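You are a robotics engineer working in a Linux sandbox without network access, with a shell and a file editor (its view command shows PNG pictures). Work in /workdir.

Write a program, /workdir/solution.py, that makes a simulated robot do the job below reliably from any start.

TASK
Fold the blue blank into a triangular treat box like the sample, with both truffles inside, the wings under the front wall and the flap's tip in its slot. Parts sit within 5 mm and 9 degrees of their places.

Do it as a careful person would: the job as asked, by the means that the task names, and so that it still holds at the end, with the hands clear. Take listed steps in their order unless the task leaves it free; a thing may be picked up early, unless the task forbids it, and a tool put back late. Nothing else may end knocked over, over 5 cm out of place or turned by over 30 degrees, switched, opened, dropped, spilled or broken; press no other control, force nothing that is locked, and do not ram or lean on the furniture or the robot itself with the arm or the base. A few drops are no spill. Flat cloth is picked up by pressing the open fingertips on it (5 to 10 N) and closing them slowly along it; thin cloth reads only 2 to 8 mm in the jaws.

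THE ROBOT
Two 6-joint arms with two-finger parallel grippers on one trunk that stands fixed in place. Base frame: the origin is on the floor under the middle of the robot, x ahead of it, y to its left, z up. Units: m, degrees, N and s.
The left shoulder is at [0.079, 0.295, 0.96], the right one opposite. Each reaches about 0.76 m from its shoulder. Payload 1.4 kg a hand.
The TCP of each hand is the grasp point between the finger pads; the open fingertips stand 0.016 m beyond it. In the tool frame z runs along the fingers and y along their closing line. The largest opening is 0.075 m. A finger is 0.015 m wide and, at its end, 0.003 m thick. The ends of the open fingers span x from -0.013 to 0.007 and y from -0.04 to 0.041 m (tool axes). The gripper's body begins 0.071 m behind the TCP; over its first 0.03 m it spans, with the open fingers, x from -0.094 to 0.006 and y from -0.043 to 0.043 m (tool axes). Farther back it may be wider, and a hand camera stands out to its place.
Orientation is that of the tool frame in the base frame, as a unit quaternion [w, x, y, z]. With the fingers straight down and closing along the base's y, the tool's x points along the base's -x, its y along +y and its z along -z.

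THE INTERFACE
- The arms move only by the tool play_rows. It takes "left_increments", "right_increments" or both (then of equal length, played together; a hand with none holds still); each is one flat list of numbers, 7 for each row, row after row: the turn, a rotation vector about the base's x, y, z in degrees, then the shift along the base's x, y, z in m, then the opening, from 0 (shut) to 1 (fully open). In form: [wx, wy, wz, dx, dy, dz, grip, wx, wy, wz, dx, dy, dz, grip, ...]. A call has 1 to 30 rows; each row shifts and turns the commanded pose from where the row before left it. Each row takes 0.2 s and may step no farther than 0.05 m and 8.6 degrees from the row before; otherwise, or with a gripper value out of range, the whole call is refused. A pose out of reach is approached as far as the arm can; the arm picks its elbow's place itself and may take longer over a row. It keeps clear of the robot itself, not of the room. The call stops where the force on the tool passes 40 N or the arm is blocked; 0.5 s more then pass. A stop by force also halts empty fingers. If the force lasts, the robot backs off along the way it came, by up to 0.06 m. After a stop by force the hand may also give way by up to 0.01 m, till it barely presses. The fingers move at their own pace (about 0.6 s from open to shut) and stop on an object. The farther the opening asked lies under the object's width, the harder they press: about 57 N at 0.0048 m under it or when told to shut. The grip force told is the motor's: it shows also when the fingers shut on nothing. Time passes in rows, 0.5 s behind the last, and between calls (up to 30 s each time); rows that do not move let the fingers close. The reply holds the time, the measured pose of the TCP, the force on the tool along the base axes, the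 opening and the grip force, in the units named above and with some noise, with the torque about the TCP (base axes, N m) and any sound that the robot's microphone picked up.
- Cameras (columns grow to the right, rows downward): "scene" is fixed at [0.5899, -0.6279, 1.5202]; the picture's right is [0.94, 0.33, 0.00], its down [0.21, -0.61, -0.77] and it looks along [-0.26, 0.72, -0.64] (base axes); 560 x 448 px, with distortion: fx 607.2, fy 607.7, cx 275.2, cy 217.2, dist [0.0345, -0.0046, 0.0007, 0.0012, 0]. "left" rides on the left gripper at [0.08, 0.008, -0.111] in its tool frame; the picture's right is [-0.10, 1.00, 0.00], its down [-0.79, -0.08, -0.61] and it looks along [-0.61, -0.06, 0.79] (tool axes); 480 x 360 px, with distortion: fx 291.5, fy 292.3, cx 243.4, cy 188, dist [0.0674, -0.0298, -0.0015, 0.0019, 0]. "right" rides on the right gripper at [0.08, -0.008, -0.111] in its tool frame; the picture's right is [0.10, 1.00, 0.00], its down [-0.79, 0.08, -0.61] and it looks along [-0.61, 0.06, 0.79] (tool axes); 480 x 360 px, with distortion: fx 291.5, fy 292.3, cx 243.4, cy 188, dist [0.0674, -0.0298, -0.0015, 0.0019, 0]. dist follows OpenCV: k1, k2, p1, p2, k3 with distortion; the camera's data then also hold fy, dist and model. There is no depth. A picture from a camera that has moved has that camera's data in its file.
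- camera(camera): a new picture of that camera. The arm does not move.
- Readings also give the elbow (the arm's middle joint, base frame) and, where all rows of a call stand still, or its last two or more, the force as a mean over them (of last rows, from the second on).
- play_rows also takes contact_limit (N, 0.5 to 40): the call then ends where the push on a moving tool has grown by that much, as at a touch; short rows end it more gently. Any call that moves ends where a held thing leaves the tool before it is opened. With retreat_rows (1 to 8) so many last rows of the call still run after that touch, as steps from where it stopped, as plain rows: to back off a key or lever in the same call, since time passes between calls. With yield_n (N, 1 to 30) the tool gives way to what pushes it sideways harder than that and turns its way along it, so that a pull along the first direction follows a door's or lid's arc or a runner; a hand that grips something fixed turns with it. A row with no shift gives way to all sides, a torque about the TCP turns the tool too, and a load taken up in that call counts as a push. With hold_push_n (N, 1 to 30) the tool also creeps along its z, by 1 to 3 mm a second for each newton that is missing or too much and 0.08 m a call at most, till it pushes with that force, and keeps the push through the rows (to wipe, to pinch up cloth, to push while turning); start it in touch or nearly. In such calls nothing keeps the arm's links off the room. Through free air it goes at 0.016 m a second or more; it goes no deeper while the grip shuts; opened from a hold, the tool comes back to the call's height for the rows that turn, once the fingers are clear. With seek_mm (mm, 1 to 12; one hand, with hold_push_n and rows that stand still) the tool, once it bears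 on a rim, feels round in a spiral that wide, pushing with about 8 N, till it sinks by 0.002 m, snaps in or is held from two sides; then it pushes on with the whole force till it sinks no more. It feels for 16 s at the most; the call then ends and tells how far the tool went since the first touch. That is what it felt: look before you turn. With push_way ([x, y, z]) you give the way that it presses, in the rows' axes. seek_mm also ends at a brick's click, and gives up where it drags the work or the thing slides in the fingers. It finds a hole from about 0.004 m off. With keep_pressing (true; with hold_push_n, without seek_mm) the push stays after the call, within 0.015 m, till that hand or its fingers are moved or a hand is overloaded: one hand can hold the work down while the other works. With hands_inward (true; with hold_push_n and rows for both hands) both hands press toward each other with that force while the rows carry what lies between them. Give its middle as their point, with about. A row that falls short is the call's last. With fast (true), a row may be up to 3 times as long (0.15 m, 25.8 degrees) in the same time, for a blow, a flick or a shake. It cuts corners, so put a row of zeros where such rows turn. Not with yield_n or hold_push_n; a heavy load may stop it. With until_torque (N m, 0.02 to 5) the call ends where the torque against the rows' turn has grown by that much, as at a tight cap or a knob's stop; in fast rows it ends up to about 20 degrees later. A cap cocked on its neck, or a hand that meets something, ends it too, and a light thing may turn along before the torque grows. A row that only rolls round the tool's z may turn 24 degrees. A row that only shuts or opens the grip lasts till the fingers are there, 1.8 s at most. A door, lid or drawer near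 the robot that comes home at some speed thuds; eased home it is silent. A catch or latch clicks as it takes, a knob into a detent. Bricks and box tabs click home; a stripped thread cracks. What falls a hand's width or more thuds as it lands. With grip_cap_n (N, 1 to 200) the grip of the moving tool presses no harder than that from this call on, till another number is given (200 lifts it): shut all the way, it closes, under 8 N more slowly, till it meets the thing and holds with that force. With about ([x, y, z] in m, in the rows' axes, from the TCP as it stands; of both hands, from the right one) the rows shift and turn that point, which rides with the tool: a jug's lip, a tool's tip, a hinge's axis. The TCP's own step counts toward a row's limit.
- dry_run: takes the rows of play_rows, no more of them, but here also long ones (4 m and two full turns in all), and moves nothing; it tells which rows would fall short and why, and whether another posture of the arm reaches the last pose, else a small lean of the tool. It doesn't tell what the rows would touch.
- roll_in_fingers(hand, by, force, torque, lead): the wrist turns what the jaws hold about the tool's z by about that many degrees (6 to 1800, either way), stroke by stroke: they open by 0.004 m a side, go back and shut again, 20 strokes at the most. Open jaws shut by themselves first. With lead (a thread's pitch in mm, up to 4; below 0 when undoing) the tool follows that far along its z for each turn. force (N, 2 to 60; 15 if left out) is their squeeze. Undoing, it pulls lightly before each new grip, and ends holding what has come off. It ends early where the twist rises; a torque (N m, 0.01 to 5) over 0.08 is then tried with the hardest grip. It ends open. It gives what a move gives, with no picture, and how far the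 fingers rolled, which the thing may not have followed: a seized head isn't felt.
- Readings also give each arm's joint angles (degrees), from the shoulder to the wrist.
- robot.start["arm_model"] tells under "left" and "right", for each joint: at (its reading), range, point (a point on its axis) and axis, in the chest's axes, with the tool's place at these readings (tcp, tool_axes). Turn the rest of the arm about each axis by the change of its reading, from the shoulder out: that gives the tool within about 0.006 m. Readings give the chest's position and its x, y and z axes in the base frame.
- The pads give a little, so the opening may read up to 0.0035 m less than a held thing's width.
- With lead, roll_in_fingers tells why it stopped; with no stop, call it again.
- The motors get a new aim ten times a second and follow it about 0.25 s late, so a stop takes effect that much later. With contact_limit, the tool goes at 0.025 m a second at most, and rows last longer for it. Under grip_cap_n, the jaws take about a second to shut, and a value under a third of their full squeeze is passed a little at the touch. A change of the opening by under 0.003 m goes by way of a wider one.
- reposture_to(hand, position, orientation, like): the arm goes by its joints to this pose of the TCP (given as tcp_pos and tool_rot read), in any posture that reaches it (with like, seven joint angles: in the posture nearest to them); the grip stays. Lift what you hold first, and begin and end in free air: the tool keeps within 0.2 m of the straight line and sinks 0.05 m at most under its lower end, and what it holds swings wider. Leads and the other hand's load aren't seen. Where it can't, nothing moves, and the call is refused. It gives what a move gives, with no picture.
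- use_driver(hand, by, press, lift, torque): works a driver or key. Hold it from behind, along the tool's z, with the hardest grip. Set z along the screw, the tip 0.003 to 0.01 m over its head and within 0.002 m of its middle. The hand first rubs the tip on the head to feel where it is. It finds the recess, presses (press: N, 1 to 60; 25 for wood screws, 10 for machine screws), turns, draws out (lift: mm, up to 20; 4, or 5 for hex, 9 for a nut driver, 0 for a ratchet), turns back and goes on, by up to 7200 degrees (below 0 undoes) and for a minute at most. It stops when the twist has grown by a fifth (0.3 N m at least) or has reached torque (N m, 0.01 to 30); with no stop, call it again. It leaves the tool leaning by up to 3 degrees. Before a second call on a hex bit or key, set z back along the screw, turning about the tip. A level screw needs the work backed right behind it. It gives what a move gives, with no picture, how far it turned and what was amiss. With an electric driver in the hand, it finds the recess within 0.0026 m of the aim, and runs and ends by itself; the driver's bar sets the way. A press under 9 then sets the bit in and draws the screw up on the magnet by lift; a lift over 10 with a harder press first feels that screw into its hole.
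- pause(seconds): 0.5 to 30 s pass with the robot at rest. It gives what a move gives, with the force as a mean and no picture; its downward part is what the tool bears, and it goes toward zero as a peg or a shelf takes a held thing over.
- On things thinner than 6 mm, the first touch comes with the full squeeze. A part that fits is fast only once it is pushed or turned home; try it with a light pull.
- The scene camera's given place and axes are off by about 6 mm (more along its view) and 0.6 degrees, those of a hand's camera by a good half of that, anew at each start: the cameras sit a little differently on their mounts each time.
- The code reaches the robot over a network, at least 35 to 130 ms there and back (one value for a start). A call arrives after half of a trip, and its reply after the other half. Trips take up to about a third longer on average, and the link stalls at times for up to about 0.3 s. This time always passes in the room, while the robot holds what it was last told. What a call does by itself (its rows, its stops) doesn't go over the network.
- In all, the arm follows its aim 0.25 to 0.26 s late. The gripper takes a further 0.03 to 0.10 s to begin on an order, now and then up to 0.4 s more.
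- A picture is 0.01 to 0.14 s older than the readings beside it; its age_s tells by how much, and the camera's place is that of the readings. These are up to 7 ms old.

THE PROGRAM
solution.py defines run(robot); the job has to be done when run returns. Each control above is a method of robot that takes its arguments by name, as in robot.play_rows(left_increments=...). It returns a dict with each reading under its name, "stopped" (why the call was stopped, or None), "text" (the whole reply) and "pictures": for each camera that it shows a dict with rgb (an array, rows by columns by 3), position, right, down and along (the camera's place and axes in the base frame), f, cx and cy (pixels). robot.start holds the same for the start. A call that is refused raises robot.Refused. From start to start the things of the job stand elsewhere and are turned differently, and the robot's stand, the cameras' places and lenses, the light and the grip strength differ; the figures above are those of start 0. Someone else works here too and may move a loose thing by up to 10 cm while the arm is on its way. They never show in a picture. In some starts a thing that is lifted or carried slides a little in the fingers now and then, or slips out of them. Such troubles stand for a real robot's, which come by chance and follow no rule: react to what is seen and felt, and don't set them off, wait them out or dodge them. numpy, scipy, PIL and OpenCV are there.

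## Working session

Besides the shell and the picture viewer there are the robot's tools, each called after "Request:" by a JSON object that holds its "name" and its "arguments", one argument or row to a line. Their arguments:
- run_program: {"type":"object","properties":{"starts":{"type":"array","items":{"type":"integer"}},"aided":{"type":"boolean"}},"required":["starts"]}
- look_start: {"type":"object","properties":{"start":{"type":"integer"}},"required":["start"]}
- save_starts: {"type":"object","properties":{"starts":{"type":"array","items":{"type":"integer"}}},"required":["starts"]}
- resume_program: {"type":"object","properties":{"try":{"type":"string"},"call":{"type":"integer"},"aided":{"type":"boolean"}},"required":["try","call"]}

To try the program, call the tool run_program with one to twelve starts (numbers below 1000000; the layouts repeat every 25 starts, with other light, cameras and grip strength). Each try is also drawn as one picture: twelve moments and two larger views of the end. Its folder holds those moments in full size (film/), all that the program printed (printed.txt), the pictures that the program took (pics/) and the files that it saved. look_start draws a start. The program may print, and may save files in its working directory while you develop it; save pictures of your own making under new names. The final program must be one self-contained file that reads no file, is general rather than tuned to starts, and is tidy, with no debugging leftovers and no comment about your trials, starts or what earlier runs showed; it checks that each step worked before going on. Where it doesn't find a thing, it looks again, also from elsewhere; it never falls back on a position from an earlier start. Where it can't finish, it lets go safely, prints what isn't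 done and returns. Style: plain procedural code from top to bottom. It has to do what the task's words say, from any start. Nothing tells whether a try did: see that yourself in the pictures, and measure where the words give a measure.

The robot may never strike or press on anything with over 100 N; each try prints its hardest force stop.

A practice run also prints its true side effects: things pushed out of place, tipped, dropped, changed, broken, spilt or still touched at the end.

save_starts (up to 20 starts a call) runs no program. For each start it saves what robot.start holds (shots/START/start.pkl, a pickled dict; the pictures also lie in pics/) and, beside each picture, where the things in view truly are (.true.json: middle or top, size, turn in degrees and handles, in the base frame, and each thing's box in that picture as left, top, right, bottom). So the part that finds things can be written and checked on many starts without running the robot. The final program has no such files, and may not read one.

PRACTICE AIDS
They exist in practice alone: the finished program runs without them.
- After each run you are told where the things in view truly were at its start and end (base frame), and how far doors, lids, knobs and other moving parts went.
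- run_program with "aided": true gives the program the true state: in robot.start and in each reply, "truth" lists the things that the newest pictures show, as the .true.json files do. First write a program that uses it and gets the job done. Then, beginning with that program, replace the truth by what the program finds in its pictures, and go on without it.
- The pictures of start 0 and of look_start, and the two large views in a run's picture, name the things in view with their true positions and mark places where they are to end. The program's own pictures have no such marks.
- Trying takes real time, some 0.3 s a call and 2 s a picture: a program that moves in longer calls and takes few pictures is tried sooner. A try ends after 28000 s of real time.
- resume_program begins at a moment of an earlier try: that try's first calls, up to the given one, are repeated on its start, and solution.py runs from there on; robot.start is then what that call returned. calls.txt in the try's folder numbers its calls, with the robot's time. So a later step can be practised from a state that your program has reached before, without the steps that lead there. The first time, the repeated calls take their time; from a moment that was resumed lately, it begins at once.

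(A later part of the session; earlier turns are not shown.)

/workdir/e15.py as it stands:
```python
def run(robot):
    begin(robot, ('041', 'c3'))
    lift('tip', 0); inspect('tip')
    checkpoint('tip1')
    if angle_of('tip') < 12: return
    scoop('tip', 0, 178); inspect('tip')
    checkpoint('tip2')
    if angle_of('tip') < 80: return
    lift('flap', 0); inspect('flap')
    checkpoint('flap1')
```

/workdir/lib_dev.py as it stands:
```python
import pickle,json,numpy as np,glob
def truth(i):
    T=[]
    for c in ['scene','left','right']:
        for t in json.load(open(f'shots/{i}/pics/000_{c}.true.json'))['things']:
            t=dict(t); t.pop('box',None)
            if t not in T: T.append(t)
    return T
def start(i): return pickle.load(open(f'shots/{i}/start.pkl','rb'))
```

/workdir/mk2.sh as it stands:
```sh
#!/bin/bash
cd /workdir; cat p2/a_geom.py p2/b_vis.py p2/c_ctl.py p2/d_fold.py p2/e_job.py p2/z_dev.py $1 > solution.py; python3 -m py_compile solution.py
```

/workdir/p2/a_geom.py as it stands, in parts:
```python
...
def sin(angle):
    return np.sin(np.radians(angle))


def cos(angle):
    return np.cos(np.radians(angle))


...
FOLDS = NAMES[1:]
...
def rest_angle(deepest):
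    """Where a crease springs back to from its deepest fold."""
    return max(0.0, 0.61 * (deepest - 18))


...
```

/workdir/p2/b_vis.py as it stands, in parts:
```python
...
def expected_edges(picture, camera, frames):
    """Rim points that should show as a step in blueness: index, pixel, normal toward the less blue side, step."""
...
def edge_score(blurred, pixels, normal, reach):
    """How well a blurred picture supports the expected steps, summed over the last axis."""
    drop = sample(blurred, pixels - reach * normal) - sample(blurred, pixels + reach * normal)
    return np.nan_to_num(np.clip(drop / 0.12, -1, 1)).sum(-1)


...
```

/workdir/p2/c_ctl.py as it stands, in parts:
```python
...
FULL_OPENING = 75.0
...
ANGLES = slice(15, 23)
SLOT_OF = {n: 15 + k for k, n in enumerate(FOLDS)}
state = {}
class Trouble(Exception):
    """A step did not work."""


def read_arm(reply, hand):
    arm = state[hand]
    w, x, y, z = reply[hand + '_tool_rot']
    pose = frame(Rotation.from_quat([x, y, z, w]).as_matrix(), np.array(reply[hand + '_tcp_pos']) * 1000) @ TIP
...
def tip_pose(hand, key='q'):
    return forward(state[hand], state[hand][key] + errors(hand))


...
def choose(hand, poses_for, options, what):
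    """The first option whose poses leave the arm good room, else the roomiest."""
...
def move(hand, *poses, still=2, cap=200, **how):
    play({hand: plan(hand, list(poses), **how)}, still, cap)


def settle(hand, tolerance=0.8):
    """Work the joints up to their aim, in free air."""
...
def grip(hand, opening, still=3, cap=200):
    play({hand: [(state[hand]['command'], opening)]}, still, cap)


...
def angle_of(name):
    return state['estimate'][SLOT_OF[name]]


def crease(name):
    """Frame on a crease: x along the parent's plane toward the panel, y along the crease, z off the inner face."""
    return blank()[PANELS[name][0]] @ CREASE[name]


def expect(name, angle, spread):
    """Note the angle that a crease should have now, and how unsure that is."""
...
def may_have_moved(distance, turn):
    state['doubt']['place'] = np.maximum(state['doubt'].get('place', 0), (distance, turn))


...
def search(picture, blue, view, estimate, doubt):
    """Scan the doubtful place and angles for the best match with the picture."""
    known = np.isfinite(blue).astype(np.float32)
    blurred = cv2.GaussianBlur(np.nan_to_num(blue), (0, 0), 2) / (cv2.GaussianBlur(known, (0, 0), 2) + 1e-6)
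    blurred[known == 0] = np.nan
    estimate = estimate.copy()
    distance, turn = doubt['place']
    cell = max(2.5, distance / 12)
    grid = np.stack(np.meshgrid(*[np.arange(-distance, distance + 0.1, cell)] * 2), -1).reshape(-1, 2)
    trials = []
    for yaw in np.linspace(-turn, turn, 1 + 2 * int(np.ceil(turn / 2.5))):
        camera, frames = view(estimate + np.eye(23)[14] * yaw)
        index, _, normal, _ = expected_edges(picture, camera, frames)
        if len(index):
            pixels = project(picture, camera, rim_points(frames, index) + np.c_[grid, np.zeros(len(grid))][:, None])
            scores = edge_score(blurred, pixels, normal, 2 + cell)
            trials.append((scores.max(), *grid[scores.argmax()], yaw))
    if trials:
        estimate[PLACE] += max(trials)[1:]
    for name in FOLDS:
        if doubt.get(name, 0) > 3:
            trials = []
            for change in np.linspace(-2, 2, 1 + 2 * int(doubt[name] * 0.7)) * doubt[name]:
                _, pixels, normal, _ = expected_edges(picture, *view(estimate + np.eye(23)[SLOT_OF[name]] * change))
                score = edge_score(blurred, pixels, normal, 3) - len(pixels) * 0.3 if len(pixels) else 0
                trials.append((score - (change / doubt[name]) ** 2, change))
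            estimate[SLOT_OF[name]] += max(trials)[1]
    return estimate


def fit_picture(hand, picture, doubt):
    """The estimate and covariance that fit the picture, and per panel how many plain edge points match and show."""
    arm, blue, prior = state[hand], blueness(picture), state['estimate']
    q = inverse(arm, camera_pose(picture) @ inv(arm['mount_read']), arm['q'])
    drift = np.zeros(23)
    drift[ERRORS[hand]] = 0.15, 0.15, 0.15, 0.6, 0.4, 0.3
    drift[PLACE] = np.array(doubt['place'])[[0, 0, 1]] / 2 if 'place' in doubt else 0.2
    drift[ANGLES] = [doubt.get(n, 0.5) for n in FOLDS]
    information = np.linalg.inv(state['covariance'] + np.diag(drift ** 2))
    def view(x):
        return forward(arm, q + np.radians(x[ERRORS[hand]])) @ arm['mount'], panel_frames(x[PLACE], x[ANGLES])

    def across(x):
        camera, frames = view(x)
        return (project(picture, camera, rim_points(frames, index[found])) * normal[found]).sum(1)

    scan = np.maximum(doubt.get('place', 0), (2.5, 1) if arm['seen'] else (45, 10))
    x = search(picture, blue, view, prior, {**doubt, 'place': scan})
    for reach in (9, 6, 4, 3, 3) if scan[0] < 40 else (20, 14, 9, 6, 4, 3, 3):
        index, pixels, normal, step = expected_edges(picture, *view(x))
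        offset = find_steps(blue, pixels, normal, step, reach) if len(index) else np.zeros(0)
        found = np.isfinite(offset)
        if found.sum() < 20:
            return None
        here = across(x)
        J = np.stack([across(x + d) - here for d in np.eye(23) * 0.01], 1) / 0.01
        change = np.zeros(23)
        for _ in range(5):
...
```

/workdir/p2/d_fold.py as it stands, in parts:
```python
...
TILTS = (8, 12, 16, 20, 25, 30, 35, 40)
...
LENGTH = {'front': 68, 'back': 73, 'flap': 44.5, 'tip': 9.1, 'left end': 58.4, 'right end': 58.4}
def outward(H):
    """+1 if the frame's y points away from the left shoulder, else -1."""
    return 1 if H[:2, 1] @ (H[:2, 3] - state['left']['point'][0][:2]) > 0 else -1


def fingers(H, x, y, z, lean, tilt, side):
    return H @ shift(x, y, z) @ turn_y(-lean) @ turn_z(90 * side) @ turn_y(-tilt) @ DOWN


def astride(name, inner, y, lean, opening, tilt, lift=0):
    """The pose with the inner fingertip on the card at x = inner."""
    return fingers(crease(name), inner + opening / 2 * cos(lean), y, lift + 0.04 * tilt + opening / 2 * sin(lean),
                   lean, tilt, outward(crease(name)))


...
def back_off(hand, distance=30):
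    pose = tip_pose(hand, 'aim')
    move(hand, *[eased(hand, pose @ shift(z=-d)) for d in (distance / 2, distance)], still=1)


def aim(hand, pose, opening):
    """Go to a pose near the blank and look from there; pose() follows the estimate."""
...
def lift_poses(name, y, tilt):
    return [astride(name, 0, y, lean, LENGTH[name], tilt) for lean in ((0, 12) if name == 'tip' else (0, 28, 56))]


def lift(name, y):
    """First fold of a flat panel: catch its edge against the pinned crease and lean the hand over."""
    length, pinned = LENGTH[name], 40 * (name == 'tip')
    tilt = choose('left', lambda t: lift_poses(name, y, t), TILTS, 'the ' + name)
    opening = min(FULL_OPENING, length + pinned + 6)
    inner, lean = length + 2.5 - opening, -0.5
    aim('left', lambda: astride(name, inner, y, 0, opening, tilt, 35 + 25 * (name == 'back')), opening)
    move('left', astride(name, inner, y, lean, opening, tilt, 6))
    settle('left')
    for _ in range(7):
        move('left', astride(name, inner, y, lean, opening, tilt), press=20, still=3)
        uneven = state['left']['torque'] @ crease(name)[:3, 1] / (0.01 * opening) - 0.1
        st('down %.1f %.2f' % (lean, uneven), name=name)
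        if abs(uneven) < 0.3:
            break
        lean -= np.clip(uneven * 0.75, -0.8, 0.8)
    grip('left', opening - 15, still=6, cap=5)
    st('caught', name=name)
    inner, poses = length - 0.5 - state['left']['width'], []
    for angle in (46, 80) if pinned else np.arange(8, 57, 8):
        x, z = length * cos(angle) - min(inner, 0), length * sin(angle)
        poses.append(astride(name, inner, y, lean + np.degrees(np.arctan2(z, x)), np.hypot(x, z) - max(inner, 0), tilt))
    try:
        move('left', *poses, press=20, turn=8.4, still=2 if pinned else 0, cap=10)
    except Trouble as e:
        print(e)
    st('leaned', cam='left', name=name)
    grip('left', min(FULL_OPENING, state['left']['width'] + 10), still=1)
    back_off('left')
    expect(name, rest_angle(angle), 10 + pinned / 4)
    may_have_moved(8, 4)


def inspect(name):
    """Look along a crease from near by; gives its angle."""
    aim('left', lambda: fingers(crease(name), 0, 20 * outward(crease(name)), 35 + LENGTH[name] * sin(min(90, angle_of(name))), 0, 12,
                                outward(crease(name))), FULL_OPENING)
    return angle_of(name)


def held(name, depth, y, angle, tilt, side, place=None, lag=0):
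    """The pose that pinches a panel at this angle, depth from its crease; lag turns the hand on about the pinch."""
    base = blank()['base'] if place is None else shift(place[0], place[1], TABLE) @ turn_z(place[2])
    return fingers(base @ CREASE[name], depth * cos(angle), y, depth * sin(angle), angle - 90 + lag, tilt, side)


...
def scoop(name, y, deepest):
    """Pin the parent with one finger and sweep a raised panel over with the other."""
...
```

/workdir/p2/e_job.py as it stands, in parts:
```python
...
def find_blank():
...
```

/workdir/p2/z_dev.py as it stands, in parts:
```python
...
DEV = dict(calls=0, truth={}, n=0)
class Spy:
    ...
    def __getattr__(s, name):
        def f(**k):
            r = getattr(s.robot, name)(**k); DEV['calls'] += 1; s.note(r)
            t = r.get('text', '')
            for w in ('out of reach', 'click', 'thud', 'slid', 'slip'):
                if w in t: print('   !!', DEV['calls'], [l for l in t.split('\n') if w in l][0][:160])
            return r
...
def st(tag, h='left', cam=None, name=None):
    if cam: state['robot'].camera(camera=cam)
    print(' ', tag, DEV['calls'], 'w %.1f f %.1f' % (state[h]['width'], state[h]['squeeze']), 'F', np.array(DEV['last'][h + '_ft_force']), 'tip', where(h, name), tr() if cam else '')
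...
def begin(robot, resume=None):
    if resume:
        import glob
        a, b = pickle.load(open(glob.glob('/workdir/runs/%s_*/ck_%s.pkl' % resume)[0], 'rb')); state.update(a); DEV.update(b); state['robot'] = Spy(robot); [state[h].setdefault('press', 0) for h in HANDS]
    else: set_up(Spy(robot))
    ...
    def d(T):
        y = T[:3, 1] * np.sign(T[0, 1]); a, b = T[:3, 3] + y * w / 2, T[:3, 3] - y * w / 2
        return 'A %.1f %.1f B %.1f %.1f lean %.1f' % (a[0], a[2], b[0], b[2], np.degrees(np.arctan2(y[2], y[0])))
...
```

Request:
{"name": "resume_program", "arguments": {
  "try": "runs/041_start3",
  "call": 207,
  "aided": true
}}

```text
start 3: the program crashed; ended at 361 s after 10 calls; force stops 0; side effects: wedge back is still touched; wedge flap is still touched; wedge tip is still touched; picture: runs/046_start3/film.png
truly, at the start (base frame, m): blue box blank middle [0.49, 0.089, 0.751], turned 5.0 degrees; gold truffle middle [0.424, -0.15, 0.764], turned -84.0 degrees; gold truffle middle [0.43, -0.208, 0.764], turned -84.0 degrees; ruler middle [0.42, -0.58, 0.751], turned -10.0 degrees; finished sample box middle [0.481, 0.365, 0.782], turned -120.0 degrees; blue box blank tip middle [0.476, 0.244, 0.751], turned to 0.0 degrees (shut 90.0, open 0.0); kitchen scale tare button middle [0.604, -0.615, 0.769], slid to -0.0 (shut 0.0, open 0.002); blue box blank flap middle [0.479, 0.213, 0.751], turned to 0.0 degrees (shut 120.0, open 0.0); long blue card offcut middle [0.611, 0.371, 0.75], its own corners [[0.585, 0.423, 0.75], [0.61, 0.332, 0.75], [0.636, 0.356, 0.75], [0.636, 0.356, 0.75]], 100% lying open; blue box blank back middle [0.484, 0.16, 0.751], turned to 0.0 degrees (shut 120.0, open 0.0); kitchen scale middle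 [0.69, -0.56, 0.759], turned -90.0 degrees; blue box blank left end middle [0.421, 0.083, 0.751], turned to 0.0 degrees (shut 90.0, open 0.0); truffle dish middle [0.427, -0.179, 0.754], turned -84.0 degrees
truly, at the end (base frame, m): blue box blank middle [0.49, 0.085, 0.751], turned -23.0 degrees; gold truffle middle [0.424, -0.15, 0.764], turned -84.0 degrees; gold truffle middle [0.43, -0.208, 0.764], turned -84.0 degrees; blue box blank flap middle [0.538, 0.199, 0.751], turned to 0.1 degrees (shut 120.0, open 0.0); blue box blank tip middle [0.55, 0.228, 0.751], turned to 1.5 degrees (shut 90.0, open 0.0); blue box blank back middle [0.517, 0.15, 0.751], turned to 0.3 degrees (shut 120.0, open 0.0); blue box blank left end middle [0.444, 0.104, 0.77], turned to 89.2 degrees (shut 90.0, open 0.0); blue box blank right end middle [0.536, 0.066, 0.77], turned to 91.7 degrees (shut 90.0, open 0.0); back base flap of the blue box middle [0.699, 0.194, 0.754], turned to -0.1 degrees (shut 90.0, open 0.0); blue box blank left wing middle [0.445, 0.082, 0.78], turned to 73.1 degrees (shut 90.0, open 0.0); blue box blank right wing middle [0.519, 0.051, 0.78], turned to 69.0 degrees (shut 90.0, open 0.0); taped front base flap of the blue box middle [0.699, 0.161, 0.77], turned to 0.1 degrees (shut 90.0, open 0.0); finished sample box middle [0.481, 0.365, 0.782], turned -120.0 degrees; base of the mint box middle [0.673, 0.093, 0.774], turned to -0.0 degrees (shut 0.0, open 19.0); long blue card offcut middle [0.611, 0.371, 0.75], its own corners [[0.585, 0.423, 0.75], [0.61, 0.332, 0.75], [0.636, 0.356, 0.75], [0.636, 0.356, 0.75]], 100% lying open; left base tab of the blue box middle [0.725, 0.2, 0.767], turned to 90.2 degrees (shut 90.0, open 0.0)
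truly, parts that move: blue box blank tip turns from 90 (shut) to 0 (open) degrees: 0 at the start, 0 to 1.5 on the way, 1.5 at the end; kitchen scale tare button slides from 0 (shut) to 2 (open) mm: -0 at the start, -0 to -0 on the way, -0 at the end; blue box blank flap turns from 120 (shut) to 0 (open) degrees: 0 at the start, 0 to 0.4 on the way, 0.1 at the end; blue box blank back turns from 120 (shut) to 0 (open) degrees: 0 at the start, 0 to 0.6 on the way, 0.3 at the end; blue box blank left end turns from 90 (shut) to 0 (open) degrees: 0 at the start, 0 to 89.2 on the way, 89.2 at the end; blue box blank right wing turns from 90 (shut) to 0 (open) degrees: 69 at the start, 69 to 69 on the way, 69 at the end; blue box blank right end turns from 90 (shut) to 0 (open) degrees: 91.7 at the start, 91.7 to 91.7 on the way, 91.7 at the end; blue box blank left wing turns from 90 (shut) to 0 (open) degrees: 73.1 at the start, 73.1 to 73.1 on the way, 73.1 at the end
Ll 209 True 101/101  j [ 2.8  0.6 -0.3] [489  94 -23] T 490 85 -23 Rend=92 Lend=89 Rwing=69 Lwing=73 ERR Rwing+5 Lwing+7
  down -0.5 0.76 215 w 54.8 f 0.1 F [ 3.9  0.8 22.6] tip [-17.6   5.1  -5.2] 
  down -1.1 0.26 216 w 54.8 f 0.1 F [-4.2  1.3 19.6] tip [-15.5   4.7  -3.9] 
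Traceback (most recent call last):
  File "solution.py", line 1030, in run
    lift('tip', 0); inspect('tip')
    ~~~~^^^^^^^^^^
  File "solution.py", line 746, in lift
    grip('left', opening - 15, still=6, cap=5)
    ~~~~^^^^^^^^^^^^^^^^^^^^^^^^^^^^^^^^^^^^^^
  File "solution.py", line 473, in grip
    play({hand: [(state[hand]['command'], opening)]}, still, cap)
    ~~~~^^^^^^^^^^^^^^^^^^^^^^^^^^^^^^^^^^^^^^^^^^^^^^^^^^^^^^^^^
  File "solution.py", line 423, in play
    raise Trouble('the arm was stopped: ' + reply['stopped'])
<run_path>.Trouble: the arm was stopped: stopped in row 4 (left hand): the held thing left the tool; the commanded pose is now the measured one
```

```bash
cd /workdir && python - <<'E'
s=open('p2/c_ctl.py').read()
s=s.replace('''    """A step did not work."""
''','''    """A step did not work."""


class Slipped(Trouble):
    """The jaws lost their hold."""
''')
s=s.replace('''            raise Trouble('the arm was stopped: ' + reply['stopped'])''','''            raise (Slipped if 'held thing' in reply['stopped'] else Trouble)('the arm was ' + reply['stopped'])''')
open('p2/c_ctl.py','w').write(s)
s=open('p2/d_fold.py').read()
s=s.replace('''    grip('left', opening - 15, still=6, cap=5)
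''','''    pressed = tip_pose('left', 'aim')
    try:
        grip('left', opening - 15, still=6, cap=5)
    except Slipped:
        st('slipped', name=name)
        move('left', pressed, press=20, cap=5)
''')
s=s.replace("    except Trouble as e:\n        print(e)","    except Slipped as e:\n        print(e)")
open('p2/d_fold.py','w').write(s)
s=open('p2/z_dev.py').read()
s=s.replace("            for w in ('out of reach'","            if r.get('stopped'): print('   STOP', DEV['calls'], r['stopped'][:70], r['left_width'], r['left_gripper_force'])\n            for w in ('out of reach'")
open('p2/z_dev.py','w').write(s)
E
./mk2.sh e15.py
```

```text
(no output)
```

Request:
{"name": "resume_program", "arguments": {
  "try": "runs/041_start3",
  "call": 207,
  "aided": true
}}

```text
start 3: the program ran to its end; ended at 423 s after 48 calls; force stops 0; side effects: none; picture: runs/047_start3/film.png
truly, at the start (base frame, m): blue box blank middle [0.49, 0.089, 0.751], turned 5.0 degrees; gold truffle middle [0.424, -0.15, 0.764], turned -84.0 degrees; gold truffle middle [0.43, -0.208, 0.764], turned -84.0 degrees; ruler middle [0.42, -0.58, 0.751], turned -10.0 degrees; finished sample box middle [0.481, 0.365, 0.782], turned -120.0 degrees; blue box blank tip middle [0.476, 0.244, 0.751], turned to 0.0 degrees (shut 90.0, open 0.0); kitchen scale tare button middle [0.604, -0.615, 0.769], slid to -0.0 (shut 0.0, open 0.002); blue box blank flap middle [0.479, 0.213, 0.751], turned to 0.0 degrees (shut 120.0, open 0.0); long blue card offcut middle [0.611, 0.371, 0.75], its own corners [[0.585, 0.423, 0.75], [0.61, 0.332, 0.75], [0.636, 0.356, 0.75], [0.636, 0.356, 0.75]], 100% lying open; blue box blank back middle [0.484, 0.16, 0.751], turned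 to 0.0 degrees (shut 120.0, open 0.0); kitchen scale middle [0.69, -0.56, 0.759], turned -90.0 degrees; blue box blank left end middle [0.421, 0.083, 0.751], turned to 0.0 degrees (shut 90.0, open 0.0); truffle dish middle [0.427, -0.179, 0.754], turned -84.0 degrees
truly, at the end (base frame, m): blue box blank middle [0.484, 0.078, 0.751], turned -29.0 degrees; gold truffle middle [0.424, -0.15, 0.764], turned -84.0 degrees; gold truffle middle [0.43, -0.208, 0.764], turned -84.0 degrees; blue box blank flap middle [0.543, 0.187, 0.751], turned to 0.4 degrees (shut 120.0, open 0.0); blue box blank back middle [0.518, 0.141, 0.751], turned to -0.0 degrees (shut 120.0, open 0.0); blue box blank tip middle [0.558, 0.215, 0.751], turned to 0.1 degrees (shut 90.0, open 0.0); blue box blank right end middle [0.527, 0.055, 0.77], turned to 91.6 degrees (shut 90.0, open 0.0); blue box blank right wing middle [0.509, 0.041, 0.779], turned to 68.9 degrees (shut 90.0, open 0.0); base of the mint box middle [0.673, 0.093, 0.774], turned to -0.0 degrees (shut 0.0, open 19.0); taped front base flap of the blue box middle [0.699, 0.161, 0.77], turned to 0.1 degrees (shut 90.0, open 0.0); back base flap of the blue box middle [0.699, 0.194, 0.754], turned to -0.1 degrees (shut 90.0, open 0.0); front of the mint box middle [0.696, 0.071, 0.78], turned to -0.0 degrees (shut 0.0, open 19.0); right base tab of the blue box middle [0.725, 0.154, 0.774], turned to 90.0 degrees (shut 90.0, open 0.0); left base tab of the blue box middle [0.725, 0.2, 0.767], turned to 90.2 degrees (shut 90.0, open 0.0); blue box blank front middle [0.451, 0.017, 0.751], turned to 0.8 degrees (shut 120.0, open 0.0); lid flap of the mint box middle [0.709, 0.066, 0.77], turned to -0.0 degrees (shut 0.0, open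 130.0)
truly, parts that move: blue box blank tip turns from 90 (shut) to 0 (open) degrees: 0 at the start, -0.3 to 1.4 on the way, 0.1 at the end; kitchen scale tare button slides from 0 (shut) to 2 (open) mm: -0 at the start, -0 to -0 on the way, -0 at the end; blue box blank flap turns from 120 (shut) to 0 (open) degrees: 0 at the start, 0 to 0.4 on the way, 0.4 at the end; blue box blank back turns from 120 (shut) to 0 (open) degrees: 0 at the start, -0.3 to 0.6 on the way, -0 at the end; blue box blank left end turns from 90 (shut) to 0 (open) degrees: 0 at the start, 0 to 89.2 on the way, 89.2 at the end; blue box blank right wing turns from 90 (shut) to 0 (open) degrees: 69 at the start, 68.9 to 69 on the way, 68.9 at the end; blue box blank right end turns from 90 (shut) to 0 (open) degrees: 91.7 at the start, 91.6 to 91.7 on the way, 91.6 at the end; blue box blank left wing turns from 90 (shut) to 0 (open) degrees: 73.1 at the start, 73.1 to 73.1 on the way, 73.1 at the end
Ll 209 True 101/101  j [ 2.8  0.6 -0.3] [489  94 -23] T 490 85 -23 Rend=92 Lend=89 Rwing=69 Lwing=73 ERR Rwing+5 Lwing+7
  down -0.5 0.76 215 w 55.2 f 0.4 F [ 3.6  0.3 22.6] tip [-17.1   4.3  -5. ] 
  down -1.1 0.10 216 w 55.2 f 0.5 F [-4.8  1.2 19.4] tip [-15.6   3.7  -3.9] 
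  caught 217 w 54.8 f 3.7 F [-2.8 -0.2 19.7] tip [-15.8   3.7  -3.9] 
  leaned 219 w 44.8 f 0.1 F [ 4.7 -0.1 17.4] tip [-24.3   2.7   1.6] T 490 85 -22 Rend=92 Lend=89 Rwing=69 Lwing=73
Ll 223 True 77/77  j [ 1.7 -2.9 -0.3] [490  95 -22] T 490 84 -22 Rend=92 Lend=89 Rwing=69 Lwing=73 ERR tip+13 Rwing+5 Lwing+7
CHECKPOINT tip1 223
Ll 225 True 93/94  j [-0.5  2.   0.7] [490  95 -22] T 490 84 -22 Rend=92 Lend=89 Rwing=69 Lwing=73 ERR tip+11 Rwing+5 Lwing+7
  pinned 28 reach 178 231 w 40.8 f 0.0 F [-1.7  1.  13.5] tip [-7.4  2.5 -0.5] 
  scooped 233 w 22.2 f 0.0 F [-6.6  1.1  9.8] tip [-13.2   2.7  -0.3] T 492 86 -22 Rend=92 Lend=89 Rwing=69 Lwing=73
Ll 237 True 61/74 x2 j [ 0.7 -1.2 -0. ] [491  95 -21] T 490 83 -22 Rend=92 Lend=89 Rwing=69 Lwing=73 ERR tip+97 Rwing+5 Lwing+7
CHECKPOINT tip2 237
Ll 239 True 86/95 x2 j [-0.3  1.4  0.7] [490  95 -21] T 490 83 -22 Rend=92 Lend=89 Rwing=69 Lwing=73 ERR tip+97 Rwing+5 Lwing+7
  down -0.5 -0.46 245 w 50.8 f 0.1 F [ 2.8 -1.7 22.6] tip [21.5  2.7 -2.5] 
  down -0.2 -0.08 246 w 50.8 f 0.1 F [-3.1  0.5 20.4] tip [20.9  2.1 -2.2] 
  caught 247 w 50.8 f 4.2 F [-2.6 -0.8 21.2] tip [20.7  2.  -2.1] 
  leaned 249 w 38.8 f 0.1 F [-3.7  2.3 22.1] tip [ 3.1  0.6 13.4] T 490 84 -22 Rend=92 Lend=89 Rwing=69 Lwing=73
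Ll 253 True 68/74  j [-7.6  8.8 -0.1] [484  91 -27] T 484 78 -29 Rend=92 Lend=89 Rwing=69 Lwing=73 ERR flap+4 tip+98 Rwing+5 Lwing+7
Ll 255 True 70/75  j [-1.2  1.9 -0.2] [484  91 -27] T 484 78 -29 Rend=92 Lend=89 Rwing=69 Lwing=73 ERR tip+98 Rwing+5 Lwing+7
CHECKPOINT flap1 255
```

```bash
cd /workdir && python - <<'E'
import cv2,numpy as np
ims=[cv2.imread('runs/047_start3/fit_%d.jpg'%k) for k in (223,237)]
cv2.imwrite('a.png',np.hstack([i[:560,100:900] for i in ims]))
E
```

```text
(no output)
```

View /workdir/a.png

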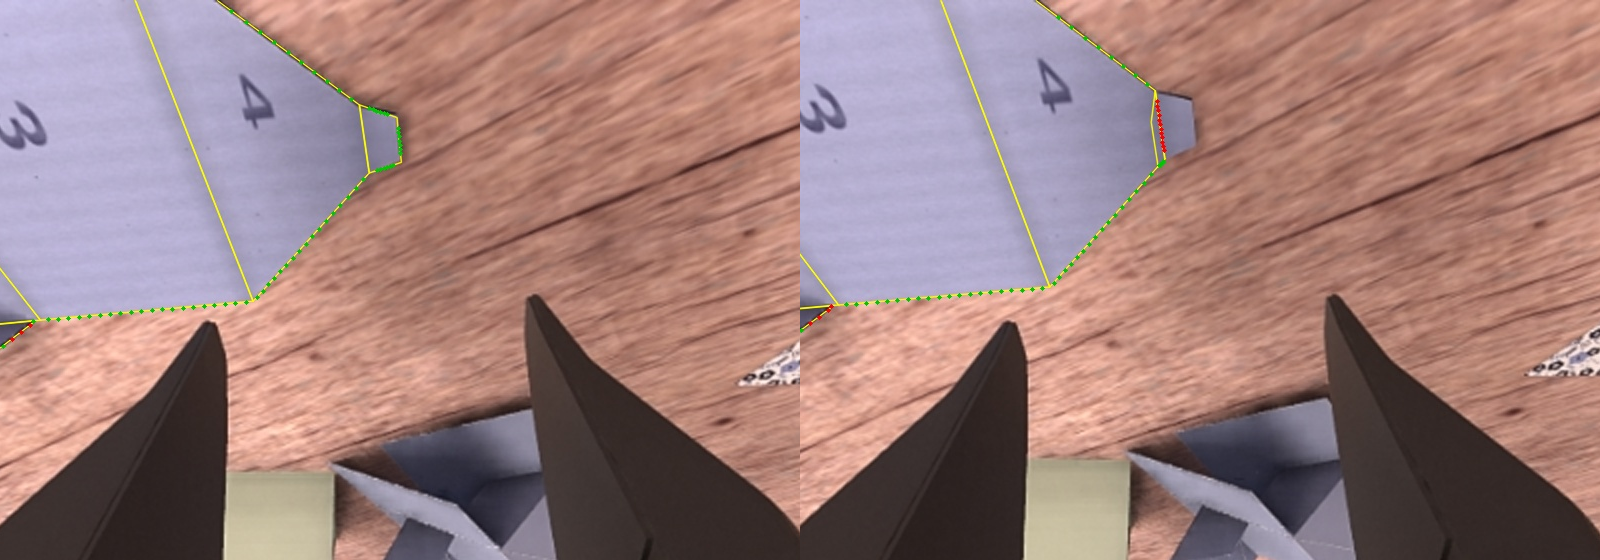

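```bash
cd /workdir && python - <<'E'
s=open('p2/c_ctl.py').read()
a=s.index("    for name in FOLDS:\n        if doubt.get(name, 0) > 3:"); b=s.index("def fit_picture")
s=s[:a]+'''    for name in FOLDS:
        if doubt.get(name, 0) > 3:
            trials, now = [], estimate[SLOT_OF[name]]
            for change in np.arange(-3, max(110, now + 20), 6 if name == 'tip' else 3) - now:
                _, pixels, normal, _ = expected_edges(picture, *view(estimate + np.eye(23)[SLOT_OF[name]] * change))
                score = edge_score(blurred, pixels, normal, 3) - len(pixels) * 0.3 if len(pixels) else 0
                trials.append((score - 2 * np.log1p((change / doubt[name]) ** 2), change))
            estimate[SLOT_OF[name]] += max(trials)[1]
    return estimate


'''+s[b:]
s=s.replace('''    x = search(picture, blue, view, prior, {**doubt, 'place': scan})
''','''    x = search(picture, blue, view, prior, {**doubt, 'place': scan})
    prior = np.r_[prior[:ANGLES.start], x[ANGLES]]
''')
open('p2/c_ctl.py','w').write(s)
s=open('p2/d_fold.py').read()
a=s.index("def lift(name"); b=s.index("def held(")
s=s[:a]+'''def lift(name, y):
    """First fold of a flat panel: catch its edge against the pinned crease and lean the hand over."""
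    length, pinned = LENGTH[name], 38 * (name == 'tip')
    tilt = choose('left', lambda t: lift_poses(name, y, t), TILTS, 'the ' + name)
    opening = min(FULL_OPENING, length + pinned + 7)
    inner, lean = length + 3 - opening, -0.5
    aim('left', lambda: astride(name, inner, y, 0, opening, tilt, 35 + 25 * (name == 'back')), opening)
    move('left', astride(name, inner, y, lean, opening, tilt, 6))
    settle('left')
    for _ in range(7):
        move('left', astride(name, inner, y, lean, opening, tilt), press=20, still=3)
        uneven = state['left']['torque'] @ crease(name)[:3, 1] / (0.01 * opening) - 0.1
        st('down %.1f %.2f' % (lean, uneven), name=name)
        if abs(uneven) < 0.3:
            break
        lean -= np.clip(uneven * 0.75, -0.8, 0.8)
    pressed = astride(name, inner, y, lean, opening - 6, tilt)
    for width, cap in ((opening - 7, 16), (opening - 17, CAPS[0])):
        try:
            move('left', pressed, opening=width, press=20, still=3, cap=cap)
        except Slipped:
            move('left', pressed, press=20, cap=cap)
        st('caught', name=name)
    inner, poses = length - 0.5 - state['left']['width'], []
    for angle in (46, 80) if pinned else np.arange(8, 57, 8):
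        x, z = length * cos(angle) - min(inner, 0), length * sin(angle)
        poses.append(astride(name, inner, y, lean + np.degrees(np.arctan2(z, x)), np.hypot(x, z) - max(inner, 0), tilt))
    try:
        move('left', *poses, press=20, turn=8.4, still=2 if pinned else 0, cap=CAPS[1])
    except Slipped as e:
        print(e)
    st('leaned', cam='left', name=name)
    grip('left', min(FULL_OPENING, state['left']['width'] + 10), still=1)
    back_off('left')
    expect(name, rest_angle(angle), 10 + pinned / 4)
    may_have_moved(8, 4)


CAPS = [5, 10]


def inspect(name):
    """Look at a panel from near by and from the inside; gives its angle."""
    def pose():
        height = 30 + LENGTH[name] * sin(min(90, angle_of(name)))
        return fingers(crease(name), -15, 15 * outward(crease(name)), height, 30, 8, outward(crease(name)))
    aim('left', pose, 40)
    return angle_of(name)


'''+s[b:]
open('p2/d_fold.py','w').write(s)
E
python - <<'E'
from lib_dev import *
out=[]
for i in range(25):
    b=[t for t in truth(i) if t['name']=='blue box blank'][0]; x,y=np.array(b['centre'][:2])*1000
    out.append('%d:%.0f/%.0f'%(i,b['yaw']-np.degrees(np.arctan2(y-300,x-60)),np.hypot(x-60,y-300)))
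print(' '.join(out))
E
cat > e17.py <<'E'
def run(robot):
    begin(robot)
    find_blank()
    for k in range(4):
        CAPS[:] = [(5, 10), (4, 5)][(k + int(robot.start['left_tcp_pos'][0] * 1000)) % 2]
        print('TRY', CAPS)
        lift('tip', 0); inspect('tip')
        if angle_of('tip') > 12: break
    else: return
    scoop('tip', 0, 178); inspect('tip')
    if angle_of('tip') < 80: return
    CAPS[:] = 5, 10
    lift('flap', 0); inspect('flap')
E
./mk2.sh e17.py
```

```text
0:29/424 1:45/511 2:-6/459 3:31/479 4:32/520 5:46/450 6:7/520 7:29/480 8:43/512 9:64/547 10:37/437 11:37/475 12:24/504 13:41/409 14:48/438 15:53/513 16:27/492 17:34/408 18:34/530 19:13/502 20:23/518 21:26/427 22:-12/432 23:34/443 24:28/474
```

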